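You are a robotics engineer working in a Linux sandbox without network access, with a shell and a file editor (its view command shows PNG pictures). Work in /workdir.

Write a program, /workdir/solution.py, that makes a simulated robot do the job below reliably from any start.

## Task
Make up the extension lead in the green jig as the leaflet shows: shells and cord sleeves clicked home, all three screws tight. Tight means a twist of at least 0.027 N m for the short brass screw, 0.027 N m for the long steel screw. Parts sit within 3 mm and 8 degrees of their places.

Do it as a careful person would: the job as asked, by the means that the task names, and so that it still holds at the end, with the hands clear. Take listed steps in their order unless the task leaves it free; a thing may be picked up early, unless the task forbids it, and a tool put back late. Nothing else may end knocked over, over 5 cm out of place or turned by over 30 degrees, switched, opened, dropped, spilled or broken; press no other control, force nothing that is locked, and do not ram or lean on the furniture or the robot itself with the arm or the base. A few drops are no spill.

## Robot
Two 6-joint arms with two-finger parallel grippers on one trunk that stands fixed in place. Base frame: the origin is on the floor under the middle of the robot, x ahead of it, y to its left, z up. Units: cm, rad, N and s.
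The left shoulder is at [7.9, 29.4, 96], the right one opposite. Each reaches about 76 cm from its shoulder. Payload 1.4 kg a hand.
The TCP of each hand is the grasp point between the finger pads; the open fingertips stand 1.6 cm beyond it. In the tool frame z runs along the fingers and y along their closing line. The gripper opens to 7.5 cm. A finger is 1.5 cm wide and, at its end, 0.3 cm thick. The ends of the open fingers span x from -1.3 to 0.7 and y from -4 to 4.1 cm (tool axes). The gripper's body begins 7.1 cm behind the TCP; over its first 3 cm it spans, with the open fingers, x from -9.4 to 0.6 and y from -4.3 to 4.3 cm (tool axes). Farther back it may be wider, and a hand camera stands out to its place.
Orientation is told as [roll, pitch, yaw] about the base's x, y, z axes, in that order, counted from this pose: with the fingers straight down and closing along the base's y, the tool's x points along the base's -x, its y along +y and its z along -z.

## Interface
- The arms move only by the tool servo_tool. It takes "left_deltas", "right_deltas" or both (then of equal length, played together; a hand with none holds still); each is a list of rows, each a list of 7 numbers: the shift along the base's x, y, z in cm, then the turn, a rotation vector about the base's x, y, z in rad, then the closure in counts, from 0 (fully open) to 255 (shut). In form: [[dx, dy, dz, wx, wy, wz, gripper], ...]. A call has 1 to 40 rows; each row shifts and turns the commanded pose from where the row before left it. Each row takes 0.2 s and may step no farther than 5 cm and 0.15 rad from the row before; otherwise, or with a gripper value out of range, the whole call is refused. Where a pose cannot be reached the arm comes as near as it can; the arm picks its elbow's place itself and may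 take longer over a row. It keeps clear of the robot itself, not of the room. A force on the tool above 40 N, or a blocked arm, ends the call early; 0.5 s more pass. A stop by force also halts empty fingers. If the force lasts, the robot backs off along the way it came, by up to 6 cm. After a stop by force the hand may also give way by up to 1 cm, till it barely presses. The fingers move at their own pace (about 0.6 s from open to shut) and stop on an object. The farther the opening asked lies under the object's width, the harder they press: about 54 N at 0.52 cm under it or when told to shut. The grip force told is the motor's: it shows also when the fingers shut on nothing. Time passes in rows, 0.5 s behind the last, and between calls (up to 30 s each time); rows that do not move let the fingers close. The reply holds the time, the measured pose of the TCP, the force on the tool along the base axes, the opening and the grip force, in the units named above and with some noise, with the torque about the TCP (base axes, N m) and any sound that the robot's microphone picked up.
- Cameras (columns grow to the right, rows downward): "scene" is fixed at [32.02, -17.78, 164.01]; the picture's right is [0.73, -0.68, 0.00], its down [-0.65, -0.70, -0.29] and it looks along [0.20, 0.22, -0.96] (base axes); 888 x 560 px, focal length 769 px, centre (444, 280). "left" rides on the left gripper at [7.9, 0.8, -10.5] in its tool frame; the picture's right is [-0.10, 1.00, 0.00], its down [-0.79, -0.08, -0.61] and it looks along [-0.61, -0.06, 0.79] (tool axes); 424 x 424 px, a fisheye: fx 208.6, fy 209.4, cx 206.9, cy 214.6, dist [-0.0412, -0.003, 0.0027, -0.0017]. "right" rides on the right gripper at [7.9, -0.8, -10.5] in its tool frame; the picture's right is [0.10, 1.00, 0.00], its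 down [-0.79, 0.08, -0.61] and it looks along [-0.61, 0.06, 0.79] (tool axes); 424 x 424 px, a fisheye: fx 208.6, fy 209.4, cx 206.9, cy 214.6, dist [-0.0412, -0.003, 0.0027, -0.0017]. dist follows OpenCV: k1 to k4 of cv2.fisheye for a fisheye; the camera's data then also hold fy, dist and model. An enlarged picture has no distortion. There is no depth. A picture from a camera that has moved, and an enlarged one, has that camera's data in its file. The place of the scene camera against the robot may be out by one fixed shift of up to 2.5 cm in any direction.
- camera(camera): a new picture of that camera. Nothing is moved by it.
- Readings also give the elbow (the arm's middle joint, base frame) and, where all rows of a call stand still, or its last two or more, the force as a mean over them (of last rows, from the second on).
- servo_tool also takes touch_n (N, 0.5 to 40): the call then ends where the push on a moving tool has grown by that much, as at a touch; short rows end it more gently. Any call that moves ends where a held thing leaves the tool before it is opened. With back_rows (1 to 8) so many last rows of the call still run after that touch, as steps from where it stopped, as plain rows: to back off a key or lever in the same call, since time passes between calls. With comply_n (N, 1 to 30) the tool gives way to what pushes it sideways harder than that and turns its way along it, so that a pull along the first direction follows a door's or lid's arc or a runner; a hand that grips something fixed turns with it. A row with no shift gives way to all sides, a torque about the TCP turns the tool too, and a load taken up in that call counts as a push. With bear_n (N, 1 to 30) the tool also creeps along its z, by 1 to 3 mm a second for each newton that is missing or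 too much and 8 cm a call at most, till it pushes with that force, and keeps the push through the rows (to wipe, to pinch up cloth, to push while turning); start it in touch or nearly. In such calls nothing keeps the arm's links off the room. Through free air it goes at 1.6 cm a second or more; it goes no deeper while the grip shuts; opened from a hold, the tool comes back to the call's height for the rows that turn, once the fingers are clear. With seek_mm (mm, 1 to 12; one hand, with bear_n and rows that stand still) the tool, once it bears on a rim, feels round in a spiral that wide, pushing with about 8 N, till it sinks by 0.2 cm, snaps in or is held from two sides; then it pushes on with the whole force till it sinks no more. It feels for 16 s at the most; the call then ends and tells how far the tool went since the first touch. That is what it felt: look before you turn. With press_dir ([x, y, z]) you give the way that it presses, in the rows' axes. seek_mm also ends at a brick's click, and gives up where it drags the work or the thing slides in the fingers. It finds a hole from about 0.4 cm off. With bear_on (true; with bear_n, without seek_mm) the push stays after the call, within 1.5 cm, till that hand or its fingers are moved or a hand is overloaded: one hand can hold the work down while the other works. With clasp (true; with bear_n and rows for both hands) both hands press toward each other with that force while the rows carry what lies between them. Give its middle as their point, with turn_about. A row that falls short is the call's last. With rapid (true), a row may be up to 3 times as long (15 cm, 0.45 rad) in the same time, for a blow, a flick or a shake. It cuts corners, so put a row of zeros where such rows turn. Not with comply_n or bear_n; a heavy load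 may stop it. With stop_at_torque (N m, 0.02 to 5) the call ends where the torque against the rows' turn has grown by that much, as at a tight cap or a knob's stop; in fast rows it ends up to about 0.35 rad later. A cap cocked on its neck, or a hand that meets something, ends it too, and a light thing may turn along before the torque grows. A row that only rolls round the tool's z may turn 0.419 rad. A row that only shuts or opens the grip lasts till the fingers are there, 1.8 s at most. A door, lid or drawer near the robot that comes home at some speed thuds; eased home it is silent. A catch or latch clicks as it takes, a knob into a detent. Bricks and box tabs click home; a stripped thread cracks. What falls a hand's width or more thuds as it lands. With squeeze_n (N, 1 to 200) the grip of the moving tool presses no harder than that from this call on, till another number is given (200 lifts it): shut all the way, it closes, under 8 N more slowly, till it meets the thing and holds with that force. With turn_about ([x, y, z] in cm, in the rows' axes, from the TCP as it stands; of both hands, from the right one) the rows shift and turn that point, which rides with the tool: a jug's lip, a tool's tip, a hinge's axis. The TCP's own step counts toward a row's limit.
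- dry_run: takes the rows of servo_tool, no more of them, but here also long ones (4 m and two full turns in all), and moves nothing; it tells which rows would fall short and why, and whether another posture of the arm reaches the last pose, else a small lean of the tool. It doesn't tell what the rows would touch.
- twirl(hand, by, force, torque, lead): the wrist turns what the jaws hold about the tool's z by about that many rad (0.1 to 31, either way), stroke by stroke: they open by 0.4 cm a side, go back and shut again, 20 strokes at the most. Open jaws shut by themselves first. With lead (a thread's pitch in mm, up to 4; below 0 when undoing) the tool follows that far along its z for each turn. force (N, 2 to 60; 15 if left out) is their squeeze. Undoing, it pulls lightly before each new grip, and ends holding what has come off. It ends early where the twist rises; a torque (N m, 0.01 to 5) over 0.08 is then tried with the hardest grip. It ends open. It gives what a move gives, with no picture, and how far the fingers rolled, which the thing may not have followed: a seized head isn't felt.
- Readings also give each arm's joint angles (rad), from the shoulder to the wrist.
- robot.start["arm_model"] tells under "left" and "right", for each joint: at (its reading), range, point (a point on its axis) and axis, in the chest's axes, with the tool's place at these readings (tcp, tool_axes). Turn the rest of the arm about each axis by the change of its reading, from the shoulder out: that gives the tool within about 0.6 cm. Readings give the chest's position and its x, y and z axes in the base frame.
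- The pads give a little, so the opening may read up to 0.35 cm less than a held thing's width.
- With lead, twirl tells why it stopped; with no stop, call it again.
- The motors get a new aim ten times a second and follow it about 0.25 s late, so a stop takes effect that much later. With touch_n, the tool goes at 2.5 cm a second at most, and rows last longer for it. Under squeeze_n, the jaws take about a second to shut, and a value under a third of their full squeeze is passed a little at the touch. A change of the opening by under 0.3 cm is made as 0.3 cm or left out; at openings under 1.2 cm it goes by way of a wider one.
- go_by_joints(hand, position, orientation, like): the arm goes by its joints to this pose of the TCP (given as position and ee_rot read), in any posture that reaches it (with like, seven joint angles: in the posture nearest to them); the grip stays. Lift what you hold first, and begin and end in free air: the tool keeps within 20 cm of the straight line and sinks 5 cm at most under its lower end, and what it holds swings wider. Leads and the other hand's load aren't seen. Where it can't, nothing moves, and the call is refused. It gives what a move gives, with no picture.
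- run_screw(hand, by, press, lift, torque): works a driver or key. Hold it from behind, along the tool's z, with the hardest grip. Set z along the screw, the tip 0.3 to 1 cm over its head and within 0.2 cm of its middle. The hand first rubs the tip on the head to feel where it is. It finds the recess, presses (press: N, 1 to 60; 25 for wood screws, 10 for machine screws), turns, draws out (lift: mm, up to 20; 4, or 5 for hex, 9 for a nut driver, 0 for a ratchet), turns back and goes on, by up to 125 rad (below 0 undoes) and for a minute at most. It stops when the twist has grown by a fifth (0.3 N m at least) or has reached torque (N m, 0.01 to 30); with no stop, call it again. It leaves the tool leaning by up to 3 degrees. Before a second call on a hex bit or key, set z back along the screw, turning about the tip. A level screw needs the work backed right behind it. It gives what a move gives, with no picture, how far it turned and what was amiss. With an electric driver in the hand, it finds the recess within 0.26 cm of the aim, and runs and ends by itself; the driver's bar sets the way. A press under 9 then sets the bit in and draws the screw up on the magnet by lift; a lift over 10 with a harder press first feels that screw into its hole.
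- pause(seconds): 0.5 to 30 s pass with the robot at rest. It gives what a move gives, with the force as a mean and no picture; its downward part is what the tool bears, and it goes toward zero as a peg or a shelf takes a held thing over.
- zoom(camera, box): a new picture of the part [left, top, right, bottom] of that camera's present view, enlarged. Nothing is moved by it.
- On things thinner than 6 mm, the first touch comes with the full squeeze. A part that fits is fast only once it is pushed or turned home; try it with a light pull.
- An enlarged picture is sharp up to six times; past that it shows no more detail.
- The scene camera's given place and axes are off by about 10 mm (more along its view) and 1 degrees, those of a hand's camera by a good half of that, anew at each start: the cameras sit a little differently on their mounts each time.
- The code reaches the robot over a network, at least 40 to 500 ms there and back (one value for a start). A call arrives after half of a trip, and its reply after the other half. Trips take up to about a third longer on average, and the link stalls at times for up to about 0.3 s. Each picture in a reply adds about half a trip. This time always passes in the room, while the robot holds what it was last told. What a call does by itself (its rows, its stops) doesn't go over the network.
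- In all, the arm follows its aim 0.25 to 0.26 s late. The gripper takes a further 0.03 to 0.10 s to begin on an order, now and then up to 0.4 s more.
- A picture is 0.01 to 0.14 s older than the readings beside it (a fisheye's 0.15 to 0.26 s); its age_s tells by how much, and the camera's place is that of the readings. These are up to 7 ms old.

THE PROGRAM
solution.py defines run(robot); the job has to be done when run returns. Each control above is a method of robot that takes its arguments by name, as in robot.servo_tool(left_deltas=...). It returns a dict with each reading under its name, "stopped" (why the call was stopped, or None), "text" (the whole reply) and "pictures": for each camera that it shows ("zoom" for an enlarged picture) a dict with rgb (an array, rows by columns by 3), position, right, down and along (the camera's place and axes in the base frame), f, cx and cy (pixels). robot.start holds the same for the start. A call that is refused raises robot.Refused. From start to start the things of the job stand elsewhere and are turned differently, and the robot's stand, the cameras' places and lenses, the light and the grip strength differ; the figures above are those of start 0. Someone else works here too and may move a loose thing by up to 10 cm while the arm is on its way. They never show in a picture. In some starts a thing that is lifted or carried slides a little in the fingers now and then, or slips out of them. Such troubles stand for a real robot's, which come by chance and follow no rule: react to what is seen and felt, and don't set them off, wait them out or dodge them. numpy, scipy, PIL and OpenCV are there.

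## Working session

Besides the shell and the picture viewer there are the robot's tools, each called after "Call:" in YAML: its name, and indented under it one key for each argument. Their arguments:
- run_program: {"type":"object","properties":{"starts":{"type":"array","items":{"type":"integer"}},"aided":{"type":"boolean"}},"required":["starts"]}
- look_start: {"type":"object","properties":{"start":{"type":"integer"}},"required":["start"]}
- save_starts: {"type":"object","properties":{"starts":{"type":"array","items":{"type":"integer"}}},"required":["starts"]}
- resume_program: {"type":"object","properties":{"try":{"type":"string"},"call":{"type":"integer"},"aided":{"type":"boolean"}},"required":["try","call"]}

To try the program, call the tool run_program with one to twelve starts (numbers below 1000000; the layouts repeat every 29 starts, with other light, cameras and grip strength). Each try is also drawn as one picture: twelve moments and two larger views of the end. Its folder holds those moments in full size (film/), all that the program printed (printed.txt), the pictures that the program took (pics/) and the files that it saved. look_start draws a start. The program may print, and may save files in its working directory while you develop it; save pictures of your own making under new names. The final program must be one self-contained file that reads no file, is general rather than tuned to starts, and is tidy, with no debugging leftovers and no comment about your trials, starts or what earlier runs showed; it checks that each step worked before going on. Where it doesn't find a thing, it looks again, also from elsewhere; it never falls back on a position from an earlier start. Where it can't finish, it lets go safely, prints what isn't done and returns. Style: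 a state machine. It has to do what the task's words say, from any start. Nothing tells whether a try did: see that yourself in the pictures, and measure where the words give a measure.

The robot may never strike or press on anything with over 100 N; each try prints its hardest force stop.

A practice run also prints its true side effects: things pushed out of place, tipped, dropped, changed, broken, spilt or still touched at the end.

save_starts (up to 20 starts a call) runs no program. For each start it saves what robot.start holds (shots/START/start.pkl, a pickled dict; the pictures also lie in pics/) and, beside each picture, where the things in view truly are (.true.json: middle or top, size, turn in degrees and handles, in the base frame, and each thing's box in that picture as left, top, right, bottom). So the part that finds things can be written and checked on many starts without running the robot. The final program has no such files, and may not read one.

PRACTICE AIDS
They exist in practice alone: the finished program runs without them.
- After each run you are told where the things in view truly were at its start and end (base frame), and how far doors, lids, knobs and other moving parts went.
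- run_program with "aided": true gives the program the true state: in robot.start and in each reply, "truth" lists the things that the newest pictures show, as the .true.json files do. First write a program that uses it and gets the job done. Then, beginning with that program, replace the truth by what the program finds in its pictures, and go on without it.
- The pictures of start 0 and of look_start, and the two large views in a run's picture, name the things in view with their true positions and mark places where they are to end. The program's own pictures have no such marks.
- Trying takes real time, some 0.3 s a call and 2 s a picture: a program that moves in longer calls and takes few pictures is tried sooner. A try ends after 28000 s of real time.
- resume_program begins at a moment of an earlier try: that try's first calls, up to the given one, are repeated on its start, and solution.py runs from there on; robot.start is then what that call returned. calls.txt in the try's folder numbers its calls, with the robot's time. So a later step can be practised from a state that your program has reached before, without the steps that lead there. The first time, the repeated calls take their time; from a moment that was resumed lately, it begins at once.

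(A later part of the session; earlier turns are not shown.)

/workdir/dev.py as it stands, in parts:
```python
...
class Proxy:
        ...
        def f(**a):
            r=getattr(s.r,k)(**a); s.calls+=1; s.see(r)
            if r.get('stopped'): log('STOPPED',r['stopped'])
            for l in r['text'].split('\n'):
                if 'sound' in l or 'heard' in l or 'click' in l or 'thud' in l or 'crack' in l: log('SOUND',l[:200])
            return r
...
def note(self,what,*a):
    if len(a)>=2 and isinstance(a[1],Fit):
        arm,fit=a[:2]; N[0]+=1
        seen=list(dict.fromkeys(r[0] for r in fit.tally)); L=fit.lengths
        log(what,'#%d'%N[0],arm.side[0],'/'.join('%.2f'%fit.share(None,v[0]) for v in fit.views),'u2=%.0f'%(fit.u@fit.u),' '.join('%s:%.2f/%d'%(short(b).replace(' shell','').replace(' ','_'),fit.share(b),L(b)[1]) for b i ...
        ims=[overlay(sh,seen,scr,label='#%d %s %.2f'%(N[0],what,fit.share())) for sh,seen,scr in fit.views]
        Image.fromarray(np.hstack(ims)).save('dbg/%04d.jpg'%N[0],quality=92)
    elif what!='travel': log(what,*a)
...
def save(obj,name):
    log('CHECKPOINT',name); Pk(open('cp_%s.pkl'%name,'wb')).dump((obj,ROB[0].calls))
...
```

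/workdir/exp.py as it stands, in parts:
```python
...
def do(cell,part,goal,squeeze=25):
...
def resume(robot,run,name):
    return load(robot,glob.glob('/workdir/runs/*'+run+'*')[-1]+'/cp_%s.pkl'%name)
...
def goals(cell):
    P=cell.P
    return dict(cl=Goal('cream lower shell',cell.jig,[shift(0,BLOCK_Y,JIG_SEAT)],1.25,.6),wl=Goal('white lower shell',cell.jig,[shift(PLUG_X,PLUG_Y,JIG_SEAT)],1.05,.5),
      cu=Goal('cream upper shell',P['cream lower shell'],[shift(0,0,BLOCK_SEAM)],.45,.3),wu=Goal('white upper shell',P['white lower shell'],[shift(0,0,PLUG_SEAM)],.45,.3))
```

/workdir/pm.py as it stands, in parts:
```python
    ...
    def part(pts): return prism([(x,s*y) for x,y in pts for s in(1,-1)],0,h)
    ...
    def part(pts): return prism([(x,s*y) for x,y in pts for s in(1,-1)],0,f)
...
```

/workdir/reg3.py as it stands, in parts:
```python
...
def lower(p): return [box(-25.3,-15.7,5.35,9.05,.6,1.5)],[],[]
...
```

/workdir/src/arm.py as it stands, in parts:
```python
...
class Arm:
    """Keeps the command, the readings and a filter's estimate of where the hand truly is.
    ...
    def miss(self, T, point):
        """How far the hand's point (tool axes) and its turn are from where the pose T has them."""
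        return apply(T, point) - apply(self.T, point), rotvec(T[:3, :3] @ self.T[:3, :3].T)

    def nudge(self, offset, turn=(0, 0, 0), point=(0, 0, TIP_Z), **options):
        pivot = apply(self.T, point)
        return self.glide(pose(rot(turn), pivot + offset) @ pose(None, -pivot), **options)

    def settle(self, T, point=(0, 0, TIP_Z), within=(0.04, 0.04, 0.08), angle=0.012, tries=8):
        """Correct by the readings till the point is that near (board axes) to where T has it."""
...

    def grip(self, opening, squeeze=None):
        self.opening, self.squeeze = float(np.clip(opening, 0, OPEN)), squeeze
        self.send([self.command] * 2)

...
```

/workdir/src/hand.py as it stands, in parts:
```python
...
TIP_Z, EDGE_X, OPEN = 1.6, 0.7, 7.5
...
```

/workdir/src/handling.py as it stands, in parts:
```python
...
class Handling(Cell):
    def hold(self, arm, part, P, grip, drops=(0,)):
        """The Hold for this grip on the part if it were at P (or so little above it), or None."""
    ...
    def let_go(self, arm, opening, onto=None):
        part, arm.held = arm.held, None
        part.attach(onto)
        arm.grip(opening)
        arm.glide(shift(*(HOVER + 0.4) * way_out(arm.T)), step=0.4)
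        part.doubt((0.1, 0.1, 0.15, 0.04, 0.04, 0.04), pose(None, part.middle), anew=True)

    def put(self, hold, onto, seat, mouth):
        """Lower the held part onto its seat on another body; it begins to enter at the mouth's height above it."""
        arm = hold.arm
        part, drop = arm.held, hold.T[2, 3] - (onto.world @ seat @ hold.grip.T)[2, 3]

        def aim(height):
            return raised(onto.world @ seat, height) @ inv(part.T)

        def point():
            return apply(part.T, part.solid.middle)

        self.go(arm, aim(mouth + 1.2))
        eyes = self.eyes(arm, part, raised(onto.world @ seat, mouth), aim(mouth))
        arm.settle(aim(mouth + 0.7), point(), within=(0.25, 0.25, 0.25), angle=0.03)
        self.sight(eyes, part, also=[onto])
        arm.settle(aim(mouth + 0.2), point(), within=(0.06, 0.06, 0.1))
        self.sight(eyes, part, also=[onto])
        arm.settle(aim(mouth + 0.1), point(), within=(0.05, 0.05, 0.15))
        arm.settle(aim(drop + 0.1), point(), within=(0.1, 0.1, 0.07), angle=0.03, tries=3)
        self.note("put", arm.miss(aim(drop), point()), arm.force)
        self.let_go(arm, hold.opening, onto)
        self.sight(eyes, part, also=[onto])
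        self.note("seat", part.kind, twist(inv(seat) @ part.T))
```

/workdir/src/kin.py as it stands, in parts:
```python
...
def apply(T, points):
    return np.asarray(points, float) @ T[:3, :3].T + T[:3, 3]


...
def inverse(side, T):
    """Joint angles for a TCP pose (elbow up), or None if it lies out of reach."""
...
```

View /workdir/start0/pics/000_scene.png

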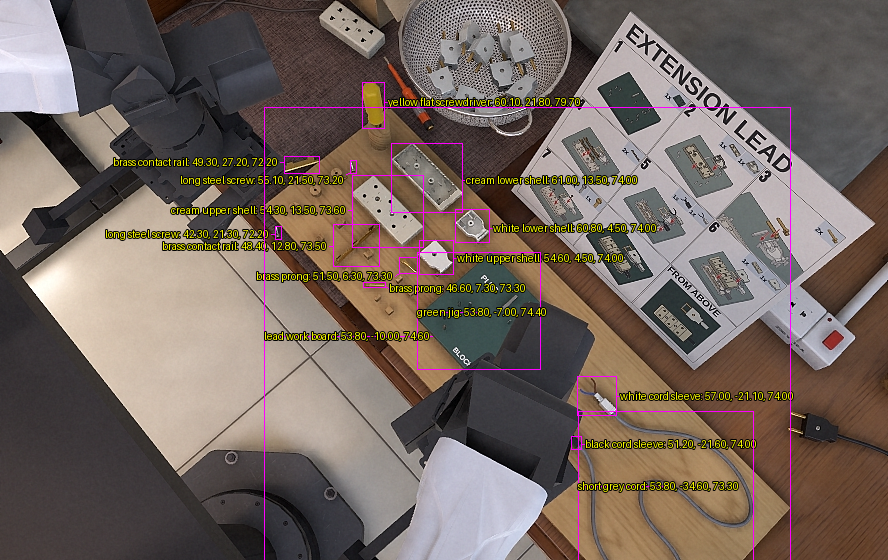

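View /workdir/pics/a.png

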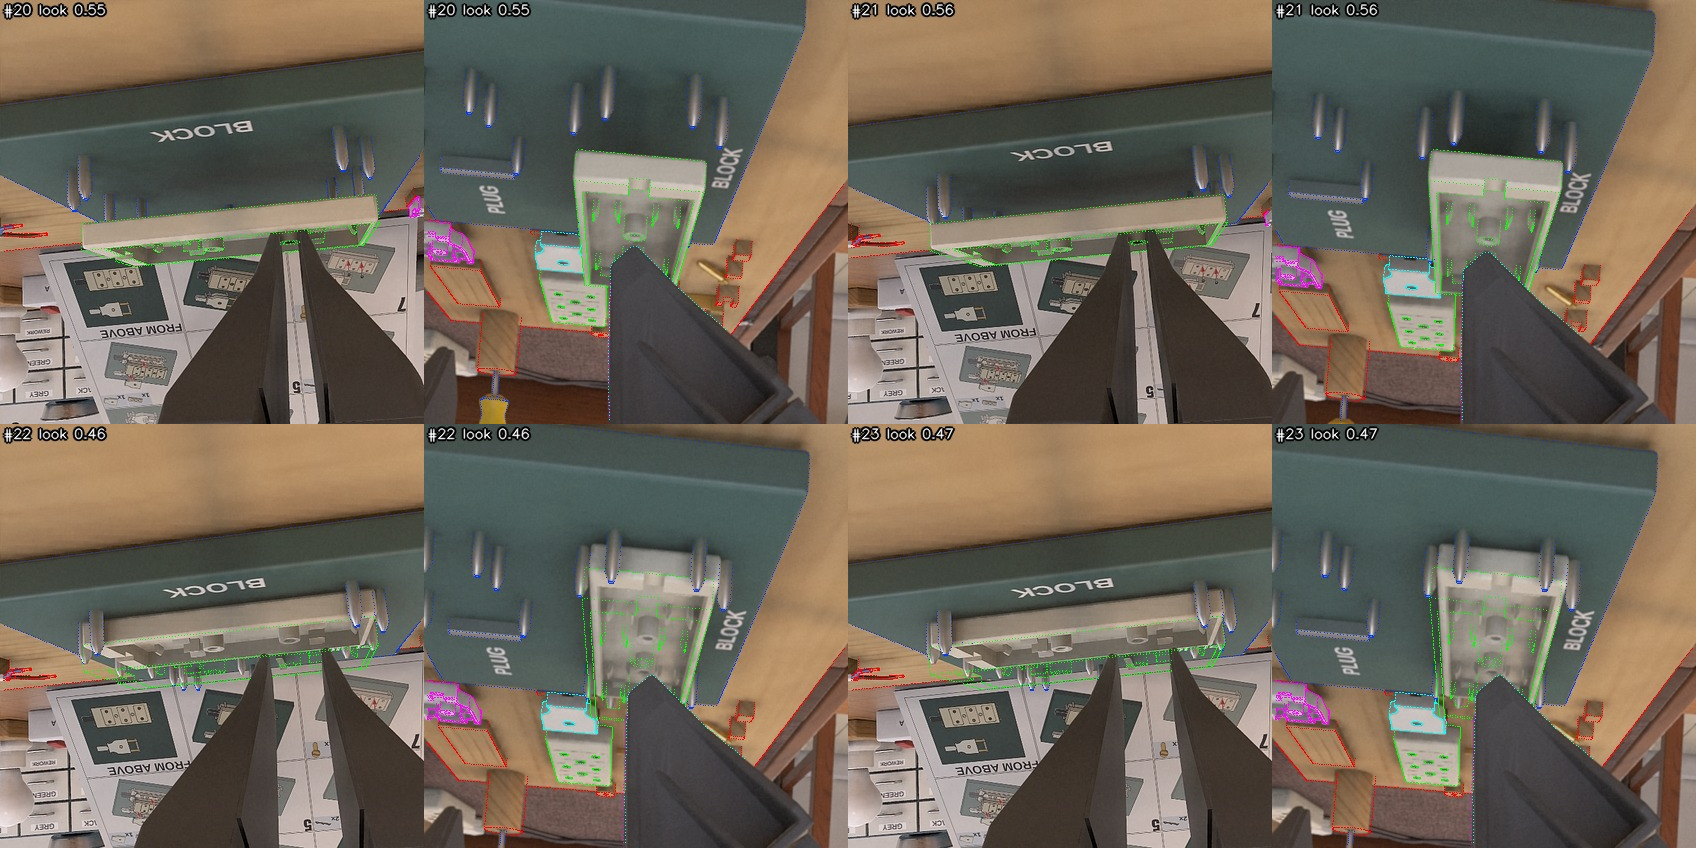

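```bash
cd /workdir; python3 - <<'EOF'
import re
s=open('dev.py').read()
s+='''
TR=None
_send=Arm.send
def send(self,commands,**o):
    global TR
    if TR is None: TR=open('trace.txt','w')
    pt=(0,0,TIP_Z); c0,r0=apply(self.base@self.command,pt),apply(self.base@self.read,pt); q0=self.q; R0=self.read; C0=self.command
    res=_send(self,commands,**o)
    c1,r1=apply(self.base@self.command,pt),apply(self.base@self.read,pt); f=lambda v,n=2:' '.join('%*.*f'%(n+4,n,x) for x in v)
    qc=inverse(self.side,self.command); qc=self.q if qc is None else qc
    print('%d %s n%-2d cmd %s | got %s | lag %s | F %s | qlag %s | at %s w%.2f'%(ROB[0].calls,self.side[0],len(commands),f(c1-c0),f(r1-r0),f(c1-r1),f(self.force,1),f(np.degrees(qc-self.q)),f(apply(self.T,pt)),self.width),o or '',res or '',file=TR,flush=True)
    return res
Arm.send=send
'''
open('dev.py','w').write(s)
s=open('src/arm.py').read()
s=s.replace('''    def grip(self, opening, squeeze=None):''','''    def lower(self, T, point=(0, 0, TIP_Z), within=0.07, step=0.3):
        """Go down to T in short steps, keeping the point over its place; tells how far above it the hand stays."""
        idle = 0.0
        for _ in range(24):
            offset, turn = self.miss(T, point)
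            if offset[2] > -0.06 or idle > 1.3:
                break
            sink = min(0.03 - offset[2] + 0.5 * idle, step) * np.clip(2.2 - np.linalg.norm(offset[:2]) / within, 0.15, 1)
            self.nudge(np.r_[0.65 * offset[:2], -sink], 0.6 * turn, point, step=0.2)
            sunk = self.miss(T, point)[0][2] - offset[2]
            idle = max(0, idle + sink - 2 * max(sunk, 0))
        return -self.miss(T, point)[0][2]

    def grip(self, opening, squeeze=None):''')
open('src/arm.py','w').write(s)
s=open('src/handling.py').read()
s=s.replace('''        arm.settle(aim(drop + 0.1), point(), within=(0.1, 0.1, 0.07), angle=0.03, tries=3)
        self.note("put", arm.miss(aim(drop), point()), arm.force)
        self.let_go(arm, hold.opening, onto)
''','''        arm.lower(aim(drop + 0.1), point())
        self.note("put", arm.miss(aim(drop), point()), arm.force)
        self.let_go(arm, hold.opening, onto)
        part.T = seat
''')
open('src/handling.py','w').write(s)
EOF
cat > solution.py <<'EOF'
import sys; sys.path.insert(0,'/workdir')
from exp import *
def run(robot):
    cell=resume(robot,'023','start'); P=cell.P; G=goals(cell)
    for k in ('cl','wl','cu','wu'):
        do(cell,P[G[k].kind],G[k]); save(cell,k)
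EOF
cat runs/023_start0/calls.txt | sed -n 50,56p
```

```text
50 123.3 s servo_tool
51 128.5 s servo_tool
52 128.7 s zoom
53 128.9 s zoom
54 140.5 s servo_tool
55 145.6 s servo_tool
56 147.1 s servo_tool
```

Call:
resume_program:
  try: "023_start0"
  call: 53

```text
start 0: the program ran to its end; ended at 410 s after 168 calls; force stops 0; side effects: none; picture: runs/024_start0/film.png
truly, at the start (base frame, cm): brass prong middle [51.5, 6.3, 73.3], turned 98.0 degrees; brass contact rail middle [49.3, 27.2, 72.2], turned 156.0 degrees; brass prong middle [46.6, 7.3, 73.3], turned 139.0 degrees; brass contact rail middle [48.4, 12.8, 73.5], turned 2.0 degrees; white lower shell middle [60.8, 4.5, 74.0], turned -90.0 degrees; cream lower shell middle [61.0, 13.5, 74.0], turned -90.0 degrees; white upper shell middle [54.6, 4.5, 74.0], turned -90.0 degrees; cream upper shell middle [54.3, 13.5, 73.6], turned -90.0 degrees; white cord sleeve middle [57.0, -21.1, 74.0], turned -90.0 degrees; black cord sleeve middle [51.2, -21.6, 74.0], turned -90.0 degrees; long steel screw middle [55.1, 21.5, 73.2], turned 63.0 degrees; long steel screw middle [42.3, 21.3, 72.2], turned 157.0 degrees; yellow flat screwdriver middle [60.1, 21.8, 79.7], turned -90.0 degrees; green jig middle [53.8, -7.0, 74.4], turned -90.0 degrees; lead work board middle [53.8, -10.0, 74.6], turned -90.0 degrees; short grey cord middle [53.8, -34.6, 73.3]
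truly, at the end (base frame, cm): brass prong middle [51.5, 6.3, 73.3], turned 98.0 degrees; brass contact rail middle [49.3, 27.2, 72.2], turned 156.0 degrees; brass prong middle [46.6, 7.3, 73.3], turned 139.0 degrees; brass contact rail middle [48.4, 12.8, 73.5], turned 2.0 degrees; white lower shell middle [57.0, -9.2, 74.9], turned -91.0 degrees; cream lower shell middle [51.2, -7.0, 75.0], turned -90.0 degrees; white upper shell middle [57.0, -9.2, 75.8], turned -91.0 degrees; cream upper shell middle [51.3, -7.0, 76.2], turned -90.0 degrees; white cord sleeve middle [57.0, -21.1, 74.0], turned -90.0 degrees; black cord sleeve middle [51.2, -21.6, 74.0], turned -90.0 degrees; long steel screw middle [42.3, 21.3, 72.2], turned 157.0 degrees; green jig middle [53.8, -7.0, 74.4], turned -90.0 degrees; lead work board middle [53.8, -10.0, 74.6], turned -90.0 degrees; yellow flat screwdriver middle [60.1, 21.8, 79.7], turned -90.0 degrees; extension lead leaflet middle [77.5, -10.8, 84.4], turned -90.0 degrees; short grey cord middle [53.8, -34.6, 73.3]
```

```bash
cd /workdir; cut -c1-210 runs/024_start0/log.txt; sed -n 20,62p runs/024_start0/trace.txt | cut -c1-200
```

```text
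[53 129s] plan cream lower shell 2.963 7.859 left tilt=[-46.   0.] x=[ 0.  -0.7] open=1.86 cost=0.62 gT=[-1.9  -0.65  1.92] None
[55 144s] spotter 1.425
[60 151s] look #1 l 0.68/0.60 u2=16 cream_lower:0.61/4876 f:0.82/256 | c:-0.01,0.02,0.00,-0.5,-0.1,-0.3 h:0.05,0.02,0.02,-0.1,-0.0,-0.0 h:0.03,0.28,0.10,-0.1,-0.0,0.1
[63 155s] look #2 l 0.68/0.60 u2=6 cream_lower:0.60/4703 f:0.78/286 | c:-0.00,0.00,-0.00,0.0,-0.0,-0.0 h:-0.01,-0.09,-0.02,0.1,-0.0,0.0 h:0.00,0.01,-0.01,0.0,-0.0,-0.0
[67 161s] shut [0.013 0.043 0.003 0.005 0.003 0.002] 0.65 0.76 41.2
[70 164s] look #3 l 0.67/0.60 u2=8 cream_lower:0.59/4361 f:0.82/42 f:0.80/312 | c:0.01,-0.01,0.00,-0.2,0.0,-0.0 h:0.10,-0.10,0.02,-0.0,0.0,0.1 h:0.01,0.01,-0.00,0.0,-0.0,-0.0
[70 164s] in hand [ 0.02  0.01  0.01  0.13  0.01 -0.06]
[70 164s] left tilt=[-46.   0.] x=[ 0.  -0.7] open=1.86 cost=0.62 gT=[-1.9  -0.65  1.92]
[72 176s] spotter 1.155
[76 183s] look #4 l 0.57/0.55 u2=23 jig:0.50/2640 cream_lower:0.58/4213 f:0.73/20 f:0.65/147 f:0.70/314 | c:0.00,0.00,0.00,-0.1,0.0,0.2 h:0.01,-0.01,-0.01,0.0,0.0,0.3
[79 187s] look #5 l 0.57/0.56 u2=7 jig:0.51/2479 cream_lower:0.59/4236 f:0.67/144 f:0.77/310 | c:0.00,-0.00,0.00,-0.1,-0.0,0.1 h:-0.00,0.03,-0.00,-0.0,0.0,0.0
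[85 196s] put (array([ 0.005, -0.003, -0.085]), array([ 0.004, -0.003,  0.001])) [ 1.297  0.5   -0.804]
[89 199s] look #6 l 0.60/0.54 u2=8 jig:0.51/3528 cream_lower:0.59/4603 f:0.76/86 f:0.76/258 | c:-0.03,-0.02,0.01,-1.1,-0.1,0.2 h:0.03,0.06,0.07,0.0,0.2,0.2
[89 199s] seat cream lower shell [-0.03  -0.023  0.009 -0.02  -0.001  0.003]
[89 199s] CHECKPOINT cl
[89 199s] plan white lower shell 3.531 3.125 left tilt=[-46.   0.] x=[ 0.  -0.7] open=1.46 cost=0.84 gT=[-0.46 -0.67  1.82] None
[91 209s] spotter 1.715
[95 213s] look #7 l 0.59/0.59 u2=18 jig:0.62/1065 white_lower:0.55/3895 f:0.78/289 | w:-0.01,-0.01,0.06,0.3,-0.3,-0.0 h:0.04,-0.13,-0.05,0.0,-0.1,-0.0 h:0.02,-0.01,0.01,0.1,-0.1,0.1
[98 216s] look #8 l 0.57/0.60 u2=10 white_lower:0.53/3686 jig:0.61/970 f:0.76/330 | w:0.00,-0.00,0.00,-0.0,-0.0,-0.1 h:0.05,-0.01,-0.01,0.0,-0.0,0.1 h:-0.01,0.00,-0.00,0.0,-0.0,-0.0
[102 222s] shut [-0.032 -0.061  0.002  0.    -0.    -0.   ] 0.65 0.76 45.3
[105 225s] look #9 l 0.60/0.59 u2=10 white_lower:0.57/3290 jig:0.81/340 f:0.72/358 | w:0.02,-0.09,-0.03,-2.0,-0.3,-1.0 h:-0.00,0.01,0.02,0.0,-0.1,0.0 h:-0.01,0.01,0.01,0.0,-0.0,-0.0
[105 225s] in hand [-0.05 -0.    0.01 -0.88 -2.06 -0.49]
[105 225s] left tilt=[-46.   0.] x=[ 0.  -0.7] open=1.46 cost=0.99 gT=[-0.46 -0.67  1.82]
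[107 234s] spotter 1.249
[114 244s] look #10 l 0.56/0.52 u2=29 jig:0.50/2812 white_lower:0.54/3579 f:0.64/163 f:0.73/426 | w:0.00,0.01,-0.01,-0.1,0.1,0.2 h:0.04,0.00,0.15,0.1,0.2,0.3
[118 248s] look #11 l 0.55/0.53 u2=6 jig:0.50/2762 white_lower:0.54/3558 f:0.70/145 f:0.79/406 | w:0.00,-0.00,-0.00,-0.0,0.0,0.0 h:0.01,0.06,0.05,-0.1,0.0,0.1
[129 263s] put (array([-0.019,  0.004, -0.137]), array([-0.002, -0.   , -0.002])) [-0.899 -0.301  0.104]
[133 266s] look #12 l 0.51/0.55 u2=10 jig:0.55/3147 white_lower:0.55/3540 f:0.88/74 f:0.80/334 | w:0.04,0.03,0.03,0.0,0.1,-0.2 h:0.10,-0.02,0.05,0.1,0.1,0.2
[133 266s] seat white lower shell [ 0.044  0.027  0.034  0.     0.002 -0.003]
[133 266s] CHECKPOINT wl
[133 266s] plan cream upper shell 0.944 0.189 left tilt=[-34.   0.] x=[-0.8  0. ] open=4.40 cost=0.20 gT=[-2.9   0.    2.01] None
[135 278s] spotter 1.287
[139 285s] look #13 l 0.55/0.61 u2=27 jig:0.46/670 cream_upper:0.74/1794 f:0.67/132 f:0.74/321 | c:-0.01,0.01,0.06,-1.0,-0.0,0.1 h:-0.19,-0.07,0.07,0.1,-0.1,-0.0 h:0.17,-0.19,0.15,0.2,-0.0,-0.6
[142 288s] look #14 l 0.53/0.63 u2=6 jig:0.47/653 cream_upper:0.70/1680 f:0.52/172 f:0.78/362 | c:0.00,-0.00,0.00,-0.0,0.0,-0.0 h:-0.06,-0.02,0.04,0.0,-0.0,0.0 h:-0.00,-0.01,0.03,-0.1,-0.0,0.0
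[151 300s] shut [ 0.159 -0.121  0.128  0.005 -0.001 -0.001] 3.62 3.7 26.4
[154 303s] look #15 l 0.54/0.66 u2=6 jig:0.50/485 cream_upper:0.71/1589 f:0.64/168 f:0.78/380 | c:-0.06,-0.00,-0.08,-0.2,0.1,0.5 h:0.04,0.01,-0.01,0.0,-0.1,-0.1 h:-0.00,-0.00,0.02,-0.0,-0.0,-0.0
[154 303s] in hand [ 0.07  0.02  0.1   0.29 -0.18  0.52]
[154 303s] left tilt=[-34.  -1.] x=[-0.8 -0. ] open=4.80 cost=0.02 gT=[-2.9   0.    2.01]
[156 316s] spotter 1.187
[160 321s] look #16 l 0.65/0.63 u2=27 jig:0.61/2186 cream_lower:0.56/3174 cream_upper:0.80/1594 f:0.74/152 f:0.71/371 | c:0.00,-0.00,-0.01,0.4,-0.0,-0.1 c:0.01,0.00,0.00,0.2,-0.0,-0.1 h:-0.02,-0.16,0.05,0.1,0.3
[167 329s] look #17 l 0.63/0.66 u2=19 jig:0.59/2293 cream_lower:0.54/2372 cream_upper:0.80/1580 f:0.72/149 f:0.75/363 | c:0.00,0.00,-0.00,0.1,-0.0,-0.0 c:0.00,0.01,-0.00,0.1,0.0,-0.1 h:0.07,-0.05,0.04,0.0,0.1,-
[175 340s] put (array([ 0.054, -0.083, -0.113]), array([ 0.002, -0.001, -0.   ])) [-2.911 -6.194 -0.71 ]
[179 344s] look #18 l 0.66/0.66 u2=28 jig:0.61/2683 cream_lower:0.66/1948 cream_upper:0.82/1704 f:0.75/137 f:0.63/315 | c:0.03,0.05,0.14,0.5,0.1,0.0 c:0.01,0.00,0.01,0.0,0.0,-0.1 h:0.06,-0.05,0.01,0.0,0.1,-0.1
[179 344s] seat cream upper shell [0.027 0.054 0.142 0.009 0.001 0.001]
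[179 344s] CHECKPOINT cu
[179 344s] plan white upper shell 1.709 0.213 right tilt=[12.  8.] x=[-1. -0.] open=3.84 cost=0.28 gT=[-0.03 -0.2   1.82] None
[182 358s] spotter 1.761
[187 366s] look #19 r 0.62/0.59 u2=22 jig:0.60/1272 white_upper:0.68/1731 f:0.82/299 f:0.54/351 | w:0.05,0.01,0.01,0.2,0.1,-0.1 h:-0.06,0.02,0.02,0.0,0.4,0.2 h:-0.08,-0.03,0.01,0.0,-0.2,-0.1
[195 374s] look #20 r 0.60/0.58 u2=17 jig:0.58/1129 white_upper:0.65/1716 f:0.80/363 f:0.58/378 | w:0.01,0.00,-0.01,-0.0,-0.2,-0.0 h:-0.04,0.06,0.04,-0.0,0.2,0.1 h:-0.01,-0.01,0.01,-0.0,-0.0,0.0
[204 387s] shut [ 0.112  0.143 -0.179 -0.003  0.    -0.001] 2.75 2.74 21.0
[207 389s] look #21 r 0.66/0.62 u2=43 jig:0.62/1148 white_upper:0.64/1589 f:0.91/339 f:0.54/389 | w:-0.17,-0.03,0.37,0.3,-0.6,0.4 h:-0.01,0.03,-0.03,0.0,0.1,0.1 h:-0.03,0.00,-0.01,-0.0,-0.0,0.0
[207 389s] in hand [-0.15 -0.01  0.15  0.12  0.55  0.5 ]
[207 389s] right tilt=[12.  8.] x=[-1. -0.] open=3.84 cost=0.15 gT=[-0.03 -0.2   1.82]
[208 394s] spotter 2.24
[212 398s] look #22 r 0.60/0.63 u2=58 jig:0.63/2021 white_lower:0.59/2712 white_upper:0.53/1545 f:0.90/336 f:0.52/380 | w:-0.02,-0.02,0.01,-0.0,-0.2,0.0 w:-0.02,-0.01,-0.00,-0.1,-0.1,0.0 h:0.15,0.03,-0.06,0.2,0
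[216 403s] look #23 r 0.58/0.63 u2=16 jig:0.64/2009 white_lower:0.58/2181 white_upper:0.52/1541 f:0.89/333 f:0.53/373 | w:-0.00,-0.01,0.00,0.0,-0.1,-0.0 w:-0.00,-0.01,-0.00,-0.0,-0.1,-0.0 h:0.02,0.01,-0.01,0.0,
[217 406s] put (array([ 0.093, -0.015, -0.158]), array([-0.005, -0.004, -0.001])) [-0.5    1.547  1.944]
[221 409s] look #24 r 0.60/0.64 u2=34 jig:0.60/2141 white_lower:0.56/1893 white_upper:0.64/1695 f:0.81/267 f:0.53/314 | w:0.03,0.00,0.17,0.9,-0.5,-0.2 w:-0.01,-0.00,-0.00,-0.0,-0.0,-0.2 h:-0.07,0.03,0.02,-0.1,-
[221 409s] seat white upper shell [ 0.032  0.003  0.166  0.015 -0.008 -0.003]
[221 409s] CHECKPOINT wu
83 l n3  cmd  -0.00   0.02  -0.30 | got  -0.01   0.09  -0.17 | lag  -0.09   0.06  -0.23 | F   0.3  -0.9  -0.6 | qlag   0.15   0.18   0.27  -0.56  -0.20  -0.19 | at  -1.91  -2.05   3.10 w0.65  
84 l n3  cmd   0.00  -0.03  -0.30 | got   0.05  -0.06  -0.32 | lag  -0.15   0.08  -0.21 | F   0.5  -0.2  -0.1 | qlag   0.19   0.24   0.02  -0.18  -0.13  -0.13 | at  -1.85  -2.10   2.78 w0.65  
85 l n3  cmd  -0.04   0.00  -0.30 | got  -0.06   0.00  -0.35 | lag  -0.12   0.08  -0.16 | F   1.3   0.5  -0.8 | qlag   0.15   0.01   0.54  -0.85  -0.06  -0.12 | at  -1.91  -2.09   2.43 w0.65  
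86 l n2  cmd   0.00   0.00   0.00 | got   0.04  -0.02  -0.02 | lag  -0.17   0.09  -0.14 | F   0.4   0.4   0.1 | qlag   0.19   0.05   0.33  -0.52  -0.05  -0.08 | at  -1.87  -2.11   2.41 w1.85  
87 l n8  cmd  -0.00   0.00   2.60 | got  -0.21  -0.16   1.74 | lag   0.04   0.26   0.72 | F   1.1   0.2  -1.4 | qlag   0.20  -0.84   0.19  -0.17  -0.20  -0.19 | at  -2.07  -2.27   4.15 w1.85  
90 l n2  cmd   0.00   0.00   0.00 | got   0.04  -0.00   0.00 | lag   0.02   0.24   0.70 | F   0.3   0.3  -0.3 | qlag   0.16  -0.81   0.16  -0.09  -0.08  -0.12 | at  -2.12  -2.22   4.10 w1.45  
91 l n12 cmd  -9.75   9.48  -1.28 | got  -9.56   9.75  -0.10 | lag  -0.16  -0.04  -0.48 | F   0.1   0.2   0.6 | qlag   0.20   0.44   0.14  -0.30  -0.33  -0.02 | at -11.76   7.52   4.03 w1.45  
92 r n9  cmd  -6.13   4.20   0.29 | got  -6.22   4.13  -0.22 | lag  -0.02   0.11   0.42 | F   0.1   0.7  -0.2 | qlag   0.10  -0.58   0.11  -0.16  -0.39  -0.33 | at   4.14   1.02  10.62 w7.50  
93 l n4  cmd  -0.18  -0.05  -0.83 | got  -0.19  -0.13  -0.90 | lag  -0.15   0.04  -0.41 | F   0.2  -1.4  -0.7 | qlag   0.29   0.54  -0.29   0.02  -0.57  -0.24 | at -11.95   7.40   3.13 w1.45  
96 l n5  cmd  -0.12   0.11  -0.92 | got  -0.12   0.05  -1.14 | lag  -0.12   0.10  -0.24 | F  -0.3  -1.9  -0.1 | qlag   0.25   0.17   0.39  -0.89  -0.42  -0.20 | at -11.99   7.41   2.04 w1.45  
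99 l n4  cmd   0.03   0.05  -0.66 | got   0.15   0.10  -0.58 | lag  -0.21   0.01  -0.38 | F  -0.0  -0.4  -0.3 | qlag   0.28   0.26   0.45  -0.75  -0.38  -0.14 | at -11.87   7.51   1.51 w1.45  
100 l n2  cmd  -0.07  -0.03  -0.09 | got  -0.03  -0.01  -0.09 | lag  -0.25  -0.02  -0.39 | F   0.8   0.6  -0.1 | qlag   0.28   0.29   0.29  -0.43  -0.33  -0.13 | at -11.90   7.51   1.43 w1.45  
101 l n2  cmd  -0.04  -0.03  -0.04 | got  -0.00  -0.02  -0.04 | lag  -0.29  -0.03  -0.39 | F   0.6   0.2  -0.5 | qlag   0.32   0.22   0.45  -0.55  -0.38  -0.18 | at -11.91   7.49   1.39 w1.45  
102 l n2  cmd   0.00   0.00   0.00 | got   0.06   0.05   0.01 | lag  -0.35  -0.08  -0.40 | F  -0.4  -1.4   0.8 | qlag   0.35   0.20   0.36  -0.19  -0.36  -0.13 | at -11.85   7.54   1.40 w0.65  
103 l n9  cmd   0.00   0.00   3.00 | got  -0.20  -0.27   2.02 | lag  -0.15   0.19   0.57 | F   0.5   0.9  -0.3 | qlag   0.28  -0.72   0.23   0.02  -0.26  -0.12 | at -12.07   7.29   3.43 w0.65  
106 r n19 cmd  19.16 -20.79  10.32 | got  19.03 -20.39  10.67 | lag   0.15  -0.21   0.05 | F  -0.3   0.6  -0.0 | qlag  -0.23  -0.10  -0.05   0.52  -0.10   0.06 | at  22.74 -18.55  21.29 w7.50  
107 l n12 cmd  13.85  -3.61   0.56 | got  13.69  -3.45   1.16 | lag   0.02   0.04  -0.07 | F  -2.4  -2.9   0.6 | qlag  -0.08  -0.25   0.91  -0.99   0.41   0.28 | at   1.65   3.74   4.66 w0.65  
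108 r n23 cmd -10.91  22.20 -10.88 | got -10.54  21.91 -10.79 | lag  -0.22   0.08  -0.03 | F  -0.8  -4.4  -0.3 | qlag   0.17   0.59  -0.97   0.47   0.24   0.12 | at  12.63   2.84  10.57 w7.50  
109 l n3  cmd   0.06   0.02  -0.53 | got   0.21   0.13  -0.28 | lag  -0.13  -0.07  -0.32 | F  -0.3  -0.9   0.4 | qlag   0.04  -0.74   2.34  -1.77   0.06   0.20 | at   1.86   3.86   4.39 w0.65  
110 l n3  cmd  -0.13  -0.10  -0.28 | got  -0.29  -0.28  -0.98 | lag   0.03   0.12   0.38 | F   0.5   0.2  -0.0 | qlag   0.10  -0.74   0.84  -0.62  -0.12   0.19 | at   1.58   3.59   3.40 w0.65  
111 l n4  cmd   0.13   0.15   0.61 | got   0.14   0.12   0.41 | lag   0.02   0.15   0.57 | F  -0.2  -0.5  -0.1 | qlag   0.16  -0.90   0.70  -0.34  -0.29   0.16 | at   1.71   3.71   3.82 w0.65  
112 l n2  cmd   0.01   0.05   0.23 | got  -0.05   0.00   0.01 | lag   0.07   0.19   0.80 | F  -0.5  -0.3  -0.6 | qlag   0.09  -1.27   1.15  -0.79  -0.07  -0.04 | at   1.66   3.71   3.83 w0.65  
115 l n2  cmd   0.06  -0.05  -0.10 | got   0.14  -0.05  -0.01 | lag   0.04   0.15   0.66 | F   0.3  -0.1  -1.0 | qlag   0.06  -1.19   1.29  -0.89   0.06   0.11 | at   1.76   3.78   3.76 w0.65  
116 l n2  cmd  -0.03  -0.02  -0.11 | got  -0.01   0.01  -0.11 | lag   0.01   0.13   0.66 | F   1.1   1.6  -0.6 | qlag   0.03  -0.94   0.68  -0.31   0.15   0.07 | at   1.75   3.79   3.67 w0.65  
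119 l n2  cmd   0.04  -0.07  -0.11 | got  -0.00  -0.16  -0.14 | lag   0.10   0.18   0.66 | F   1.6   0.3  -0.8 | qlag  -0.01  -0.45  -0.31   0.22   0.23   0.06 | at   1.66   3.69   3.54 w0.65  
120 l n2  cmd   0.04   0.04  -0.04 | got   0.06   0.04   0.08 | lag   0.07   0.18   0.54 | F  -0.1   0.5   0.5 | qlag  -0.00  -0.18  -0.63   0.42   0.26   0.02 | at   1.72   3.74   3.63 w0.65  
121 l n3  cmd  -0.01   0.01  -0.30 | got   0.17   0.16   0.30 | lag  -0.11   0.03  -0.06 | F  -1.8  -1.3   0.0 | qlag   0.08   0.08  -0.09   0.15   0.04   0.05 | at   1.90   3.89   3.95 w0.65  
122 l n2  cmd  -0.12  -0.09  -0.05 | got  -0.12  -0.09  -0.10 | lag  -0.12   0.03   0.00 | F   0.3   0.7  -0.5 | qlag   0.12   0.05  -0.22   0.36  -0.11   0.01 | at   1.79   3.80   3.85 w0.65  
123 l n3  cmd  -0.05  -0.03  -0.26 | got  -0.17   0.04  -0.17 | lag  -0.00  -0.04  -0.09 | F   1.8   2.2  -1.1 | qlag   0.05   0.25  -0.50   0.53  -0.30   0.01 | at   1.63   3.84   3.68 w0.65  
124 l n2  cmd   0.05  -0.06  -0.13 | got   0.18  -0.09  -0.02 | lag  -0.12  -0.01  -0.21 | F  -1.8  -0.4  -0.5 | qlag   0.20  -0.30   0.96  -0.65  -0.48  -0.02 | at   1.82   3.74   3.68 w0.65  
125 l n3  cmd  -0.07   0.01  -0.21 | got  -0.13  -0.00  -0.78 | lag  -0.07   0.00   0.37 | F  -2.7  -2.3  -0.1 | qlag   0.08  -0.65   0.45   0.15  -0.16  -0.09 | at   1.70   3.74   2.91 w0.65  
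126 l n3  cmd   0.01   0.01  -0.30 | got   0.11  -0.07   0.04 | lag  -0.17   0.08   0.03 | F   0.1  -0.4  -0.5 | qlag   0.16  -0.36   0.72  -0.48  -0.04  -0.14 | at   1.81   3.67   2.95 w0.65  
127 l n2  cmd  -0.07   0.05  -0.10 | got  -0.05   0.04  -0.01 | lag  -0.18   0.09  -0.06 | F  -0.7  -1.0  -0.9 | qlag   0.16  -0.36   1.00  -0.86   0.03  -0.27 | at   1.76   3.71   2.94 w0.65  
128 l n3  cmd  -0.03   0.03  -0.30 | got  -0.05   0.02  -0.24 | lag  -0.16   0.11  -0.11 | F  -0.6   0.1   0.1 | qlag   0.18  -0.00   0.29  -0.34  -0.08  -0.15 | at   1.71   3.73   2.70 w0.65  
129 l n3  cmd   0.00   0.02  -0.30 | got   0.02   0.02  -0.23 | lag  -0.18   0.10  -0.19 | F  -0.9  -0.3   0.1 | qlag   0.22  -0.01   0.43  -0.48  -0.21  -0.22 | at   1.73   3.75   2.48 w0.65  
130 l n2  cmd   0.00   0.00   0.00 | got   0.00   0.05  -0.01 | lag  -0.18   0.05  -0.18 | F   0.5   0.1   0.0 | qlag   0.17   0.12   0.07  -0.02  -0.11  -0.16 | at   1.73   3.80   2.47 w1.45  
131 l n8  cmd  -0.00  -0.00   2.60 | got  -0.23  -0.22   1.55 | lag   0.05   0.27   0.87 | F   0.2   0.1  -0.8 | qlag   0.17  -0.55  -0.66   0.61  -0.14  -0.19 | at   1.51   3.58   4.02 w1.45  
134 l n2  cmd   0.00   0.00   0.00 | got  -0.00  -0.03  -0.01 | lag   0.09   0.26   0.83 | F  -0.7  -0.5  -0.5 | qlag   0.14  -0.68  -0.23   0.15  -0.17  -0.24 | at   1.49   3.56   3.96 w4.45  
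135 l n36 cmd -23.37  -3.36  -1.51 | got -23.19  -3.08  -0.51 | lag  -0.09  -0.02  -0.17 | F  -0.2   0.8   0.7 | qlag   0.16   0.64  -0.84   0.79  -0.20  -0.38 | at -22.44   0.53   3.12 w4.45  
136 r n23 cmd -30.12 -18.66   0.84 | got -30.19 -18.69   0.22 | lag  -0.08   0.05   0.44 | F  -1.1   1.1  -0.4 | qlag   0.06  -0.58   0.29  -0.40  -0.28  -0.17 | at -17.58 -16.04  10.33 w7.50  
137 l n3  cmd  -0.05  -0.03  -0.57 | got   0.06  -0.08  -0.61 | lag  -0.20   0.03  -0.13 | F   0.1  -1.9   0.2 | qlag   0.27   0.58  -0.82   0.75  -0.11  -0.23 | at -22.38   0.45   2.50 w4.45  
140 l n5  cmd  -0.35   0.08  -0.97 | got  -0.40   0.08  -1.13 | lag  -0.20  -0.02  -0.03 | F   0.2  -1.3   0.4 | qlag   0.22   0.08  -0.10   0.31  -0.01  -0.27 | at -22.57   0.53   1.48 w4.45  
143 l n4  cmd  -0.09  -0.03  -0.69 | got  -0.18  -0.01  -0.50 | lag  -0.20  -0.08  -0.26 | F   0.2  -0.0  -0.0 | qlag   0.19   0.48  -0.38   0.47   0.06  -0.31 | at -22.62   0.55   1.01 w4.45  
```

```bash
cd /workdir; sed -n 63,150p runs/024_start0/trace.txt | cut -c1-170
```

```text
144 l n2  cmd   0.10  -0.03  -0.24 | got   0.01  -0.07  -0.24 | lag  -0.11  -0.04  -0.25 | F  -0.3   0.5   0.3 | qlag   0.07   0.64  -0.73   0.60   0.12  -0.08 | at -22.6
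145 l n2  cmd   0.07   0.03  -0.01 | got   0.08  -0.04  -0.15 | lag  -0.13   0.03  -0.12 | F  -0.4  -0.7  -0.5 | qlag   0.18   0.60  -0.89   0.74  -0.10  -0.06 | at -22.5
146 l n2  cmd   0.03   0.05   0.08 | got   0.02   0.14  -0.02 | lag  -0.12  -0.06  -0.01 | F  -0.2  -1.5   0.1 | qlag   0.09   0.12  -0.24   0.43   0.11   0.08 | at -22.5
147 l n2  cmd   0.02  -0.04   0.10 | got   0.05  -0.02   0.02 | lag  -0.14  -0.08   0.07 | F  -0.7  -0.9   0.2 | qlag   0.08  -0.19   0.15   0.18   0.21   0.27 | at -22.5
148 l n2  cmd  -0.01  -0.03   0.09 | got  -0.07  -0.11  -0.08 | lag  -0.08  -0.00   0.24 | F  -0.7   2.0  -0.1 | qlag   0.07  -0.28  -0.05   0.40   0.07  -0.12 | at -22.5
149 l n2  cmd   0.04   0.04   0.14 | got   0.03  -0.02  -0.01 | lag  -0.08   0.05   0.39 | F   0.3   1.6  -0.6 | qlag   0.09  -0.40  -0.16   0.58   0.00  -0.39 | at -22.5
150 l n2  cmd   0.02   0.05   0.15 | got  -0.02  -0.06   0.04 | lag  -0.04   0.16   0.50 | F  -0.0   0.0  -0.5 | qlag   0.03  -0.57  -0.10   0.32   0.14  -0.07 | at -22.5
151 l n2  cmd   0.00   0.00   0.00 | got   0.15  -0.02   0.15 | lag  -0.19   0.18   0.35 | F   0.1   0.8  -0.3 | qlag   0.18  -0.44  -0.02   0.13   0.19  -0.03 | at -22.4
152 l n9  cmd   0.00  -0.00   3.00 | got  -0.11  -0.19   2.47 | lag  -0.08   0.37   0.88 | F  -0.0  -0.1  -0.5 | qlag   0.11  -0.59  -0.97   0.98   0.17  -0.23 | at -22.5
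155 r n23 cmd  41.04  -3.57   9.95 | got  41.08  -3.47  10.25 | lag  -0.06   0.01   0.11 | F  -0.6   0.9  -0.0 | qlag  -0.22   0.13  -0.39   0.39   0.57   0.21 | at  22.9
156 l n26 cmd  20.44  -3.23   0.54 | got  20.39  -3.03   1.59 | lag  -0.15   0.14  -0.19 | F  -1.0  -1.0  -0.0 | qlag   0.24   0.58  -0.72   0.35  -0.13  -0.08 | at  -1.8
157 r n16 cmd -21.83   6.83  -9.89 | got -21.94   6.80  -9.76 | lag   0.05   0.04  -0.02 | F   0.3   0.1   0.7 | qlag  -0.03   0.06   0.10  -0.23  -0.18  -0.07 | at   1.4
158 l n4  cmd  -0.13   0.12  -0.63 | got  -0.14   0.12  -0.82 | lag  -0.14   0.14   0.01 | F  -1.9  -1.7  -0.3 | qlag   0.28   0.24  -0.42   0.25  -0.29  -0.09 | at  -2.0
161 l n3  cmd  -0.13   0.14  -0.35 | got  -0.24   0.18  -0.71 | lag  -0.15   0.08   0.31 | F   0.9   0.9   0.7 | qlag   0.24  -0.39   0.12   0.24  -0.25  -0.10 | at  -2.1
162 l n3  cmd   0.09  -0.04   0.29 | got  -0.03  -0.11  -0.09 | lag  -0.03   0.14   0.69 | F   0.9   1.3   0.2 | qlag   0.19  -0.72  -0.01   0.32  -0.26   0.15 | at  -2.1
163 l n3  cmd   0.11   0.05   0.37 | got   0.20   0.03   0.32 | lag  -0.11   0.16   0.74 | F   2.3   4.3  -0.7 | qlag   0.21  -0.84   0.06   0.44  -0.08  -0.03 | at  -1.9
164 l n2  cmd  -0.05   0.01   0.05 | got  -0.08  -0.05  -0.04 | lag  -0.08   0.22   0.84 | F  -0.6  -1.0  -0.2 | qlag   0.16  -0.85  -0.13   0.54   0.04  -0.21 | at  -2.0
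165 l n2  cmd   0.01   0.03   0.08 | got  -0.03   0.04   0.04 | lag  -0.04   0.21   0.88 | F  -0.1   0.5  -1.3 | qlag   0.11  -0.86  -0.21   0.62   0.06  -0.39 | at  -2.0
168 l n3  cmd  -0.03   0.03  -0.30 | got  -0.20   0.09   0.18 | lag   0.00   0.13   0.35 | F  -2.2  -6.4   0.3 | qlag   0.04  -0.10  -0.58   0.53   0.06  -0.22 | at  -2.1
169 l n2  cmd   0.10  -0.04  -0.04 | got   0.24   0.07   0.21 | lag  -0.14   0.01   0.09 | F  -1.5  -2.9  -0.4 | qlag   0.11   0.07  -0.41   0.63   0.04  -0.16 | at  -1.9
170 l n2  cmd  -0.06  -0.10  -0.04 | got  -0.01  -0.05   0.04 | lag  -0.19  -0.04   0.02 | F  -1.1  -1.3   0.6 | qlag   0.14   0.17  -0.47   0.77  -0.01  -0.14 | at  -1.9
171 l n2  cmd  -0.05  -0.08  -0.06 | got  -0.03  -0.05  -0.12 | lag  -0.21  -0.06   0.08 | F  -0.9  -1.6  -0.1 | qlag   0.17   0.02  -0.31   0.77  -0.11  -0.19 | at  -1.9
172 l n3  cmd  -0.03  -0.04  -0.29 | got  -0.13  -0.18  -0.47 | lag  -0.11   0.08   0.26 | F   0.3   0.0  -0.2 | qlag   0.15   0.06  -0.74   0.84  -0.07  -0.08 | at  -2.1
173 l n2  cmd   0.05   0.07  -0.11 | got   0.02   0.05   0.04 | lag  -0.08   0.09   0.11 | F  -1.6  -0.8   0.6 | qlag   0.15   0.25  -0.75   0.64  -0.13  -0.07 | at  -2.0
174 l n3  cmd   0.03   0.03  -0.30 | got   0.05   0.09  -0.26 | lag  -0.10   0.03   0.07 | F  -1.2  -1.4  -0.4 | qlag   0.13  -0.31   0.48  -0.23  -0.09   0.04 | at  -2.0
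175 l n2  cmd   0.00  -0.03  -0.14 | got  -0.05   0.03  -0.10 | lag  -0.05  -0.03   0.03 | F  -2.9  -6.2  -0.7 | qlag   0.05  -0.54   1.06  -0.69  -0.09   0.07 | at  -2.0
176 l n2  cmd   0.00   0.00   0.00 | got   0.14   0.02   0.06 | lag  -0.19  -0.05  -0.03 | F  -0.4  -0.9  -0.0 | qlag   0.19  -0.65   1.41  -0.75  -0.18   0.05 | at  -1.9
177 l n8  cmd   0.00   0.06   2.60 | got  -0.11  -0.12   1.85 | lag  -0.07   0.12   0.72 | F  -0.3  -0.4  -0.6 | qlag   0.16  -0.27  -1.05   1.24  -0.12  -0.16 | at  -2.0
180 r n2  cmd   0.00   0.00   0.00 | got   0.04   0.01   0.00 | lag   0.03   0.08   0.05 | F  -0.1  -0.0  -0.1 | qlag  -0.04   0.02  -0.07  -0.04  -0.16  -0.06 | at   1.3
181 l n23 cmd -35.03 -16.63  15.33 | got -34.92 -16.45  15.75 | lag  -0.27  -0.09   0.27 | F   0.2   1.3   0.6 | qlag   0.35  -0.23  -0.39   0.64   0.24  -0.17 | at -36.7
182 r n24 cmd -13.55  12.88  -7.97 | got -13.70  12.87  -7.65 | lag   0.18   0.09  -0.27 | F   1.8  -2.9   0.5 | qlag  -0.28   0.82  -1.08   0.71   0.34  -0.19 | at -11.9
183 l n2  cmd   0.00   0.00   0.00 | got  -0.03   0.02   0.09 | lag  -0.24  -0.10   0.18 | F   0.1   0.7   0.2 | qlag   0.29  -0.02  -0.40   0.67   0.26  -0.12 | at -36.7
184 l n19 cmd  10.10  14.93 -10.17 | got  10.09  14.59 -10.10 | lag  -0.23   0.23   0.11 | F   0.3  -1.5   0.0 | qlag   0.34   0.29  -0.71   0.55  -0.15  -0.37 | at -27.0
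185 r n4  cmd   0.11   0.10  -0.66 | got   0.10   0.03  -0.69 | lag   0.18   0.16  -0.24 | F   0.9  -2.3   1.2 | qlag  -0.36   0.75  -0.93   0.46   0.46  -0.23 | at -11.8
188 r n4  cmd  -0.03   0.17  -0.84 | got  -0.01   0.19  -0.67 | lag   0.10   0.12  -0.37 | F  -0.2  -0.7   0.6 | qlag  -0.22   0.97  -1.12   0.46   0.32  -0.31 | at -11.7
189 r n2  cmd  -0.04   0.02  -0.24 | got   0.05  -0.08  -0.52 | lag   0.01   0.22  -0.08 | F   1.0  -0.3  -0.2 | qlag  -0.17   0.53  -0.77   0.12   0.22  -0.39 | at -11.7
190 r n2  cmd  -0.09   0.09   0.23 | got  -0.15   0.20   0.09 | lag   0.07   0.11   0.06 | F  -1.7   2.1  -0.4 | qlag  -0.16  -0.01  -0.05   0.03   0.21  -0.42 | at -11.8
191 r n2  cmd   0.03  -0.06   0.11 | got   0.18  -0.19  -0.24 | lag  -0.07   0.23   0.41 | F  -0.1   0.3  -0.6 | qlag  -0.11  -0.35   0.00  -0.16   0.23  -0.53 | at -11.6
192 r n3  cmd  -0.11   0.08   0.36 | got  -0.05   0.12   0.19 | lag  -0.13   0.19   0.59 | F  -1.5   3.4   0.1 | qlag  -0.01  -0.21  -0.78   0.63   0.10  -0.59 | at -11.7
193 r n2  cmd  -0.06  -0.01   0.14 | got  -0.02  -0.10   0.12 | lag  -0.17   0.29   0.61 | F  -0.9   1.4  -0.6 | qlag  -0.04   0.12  -1.46   0.94   0.14  -0.64 | at -11.7
196 r n3  cmd  -0.14   0.14  -0.54 | got  -0.48   0.42   0.40 | lag   0.11   0.03  -0.27 | F   2.4  -3.3   0.1 | qlag  -0.06   0.28  -0.02  -0.02  -0.07  -0.67 | at -12.1
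197 r n5  cmd   0.30  -0.22  -0.89 | got   0.41  -0.44  -1.26 | lag   0.00   0.26   0.10 | F  -0.7   0.3   0.8 | qlag  -0.07   0.50  -1.22   0.64  -0.15  -0.66 | at -11.7
198 r n3  cmd  -0.08   0.22   0.23 | got  -0.04   0.43   0.50 | lag  -0.03   0.04  -0.17 | F   2.8  -6.5   0.6 | qlag   0.05   0.85  -1.44   0.93  -0.08  -0.59 | at -11.7
199 r n2  cmd  -0.03  -0.17  -0.22 | got  -0.19  -0.15  -0.08 | lag   0.13   0.02  -0.31 | F  -0.6  -0.1  -0.8 | qlag  -0.06   0.79  -1.05   0.79  -0.08  -0.68 | at -11.9
200 r n2  cmd   0.10  -0.02  -0.11 | got   0.15  -0.16  -0.34 | lag   0.08   0.16  -0.08 | F   0.9   0.1   0.4 | qlag  -0.12   0.34  -0.49   0.20   0.02  -0.69 | at -11.8
201 r n2  cmd   0.01   0.08   0.11 | got   0.05  -0.04  -0.22 | lag   0.03   0.27   0.26 | F   1.6  -1.8   0.2 | qlag  -0.15  -0.14  -0.16  -0.05   0.04  -0.75 | at -11.7
202 r n3  cmd  -0.04   0.15   0.35 | got  -0.07   0.13   0.25 | lag   0.06   0.28   0.36 | F   0.4  -0.8   0.9 | qlag  -0.20  -0.10  -0.48   0.32   0.10  -0.74 | at -11.8
203 r n2  cmd   0.01   0.02   0.09 | got  -0.05   0.15   0.37 | lag   0.12   0.16   0.09 | F   1.3  -1.1   0.3 | qlag  -0.20  -0.19   0.26  -0.15   0.15  -0.76 | at -11.8
204 r n2  cmd   0.00   0.00   0.00 | got   0.03  -0.14  -0.04 | lag   0.09   0.30   0.14 | F  -0.2   0.3  -0.2 | qlag  -0.24   0.16  -0.51   0.13   0.15  -0.79 | at -11.8
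205 r n9  cmd  -0.00  -0.00   3.00 | got   0.12  -0.08   2.26 | lag  -0.03   0.38   0.88 | F   0.1   0.3  -0.2 | qlag  -0.19  -0.58  -0.56   0.40   0.10  -0.75 | at -11.7
208 r n12 cmd  13.93   1.98  -0.37 | got  13.71   2.27   0.44 | lag   0.13   0.09   0.12 | F  -0.7   2.2   0.5 | qlag  -0.27   0.08  -0.36   0.31   0.34   0.17 | at   1.8
209 l n11 cmd  13.52   2.36   1.91 | got  13.33   2.22   1.91 | lag  -0.08   0.27   0.06 | F  -0.4  -0.2   0.4 | qlag   0.11   0.52  -1.22   1.05   0.17  -0.22 | at -13.4
210 r n3  cmd   0.13   0.11  -0.32 | got   0.28   0.09  -0.14 | lag  -0.02   0.11  -0.07 | F   1.0  -5.2   0.3 | qlag  -0.16   0.49  -0.68   0.25   0.46   0.13 | at   2.1
213 r n4  cmd   0.01   0.04  -0.77 | got  -0.07   0.07  -0.68 | lag   0.04   0.11  -0.19 | F   0.1  -0.7   0.5 | qlag  -0.14   0.23   0.10  -0.54   0.20   0.16 | at   1.9
214 r n2  cmd   0.04  -0.00  -0.11 | got   0.02   0.00  -0.15 | lag   0.06   0.11  -0.14 | F  -0.2  -1.7  -0.2 | qlag  -0.10  -0.13   0.72  -1.06   0.02   0.17 | at   1.9
217 r n3  cmd  -0.02   0.01  -0.30 | got  -0.14   0.05  -0.37 | lag   0.11   0.08  -0.03 | F  -0.5   1.5   1.9 | qlag  -0.11   0.15  -0.24   0.08  -0.09   0.20 | at   1.9
218 r n2  cmd   0.00   0.00   0.00 | got   0.02   0.00  -0.02 | lag   0.09   0.08  -0.01 | F   0.2  -1.5   0.3 | qlag  -0.09   0.14  -0.28   0.12  -0.10   0.18 | at   1.9
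219 r n8  cmd  -0.00  -0.36   2.58 | got   0.19  -0.36   1.88 | lag  -0.10   0.08   0.68 | F   0.6  -3.9  -0.4 | qlag   0.10  -0.70  -0.17   0.43  -0.08   0.03 | at   2.1
```

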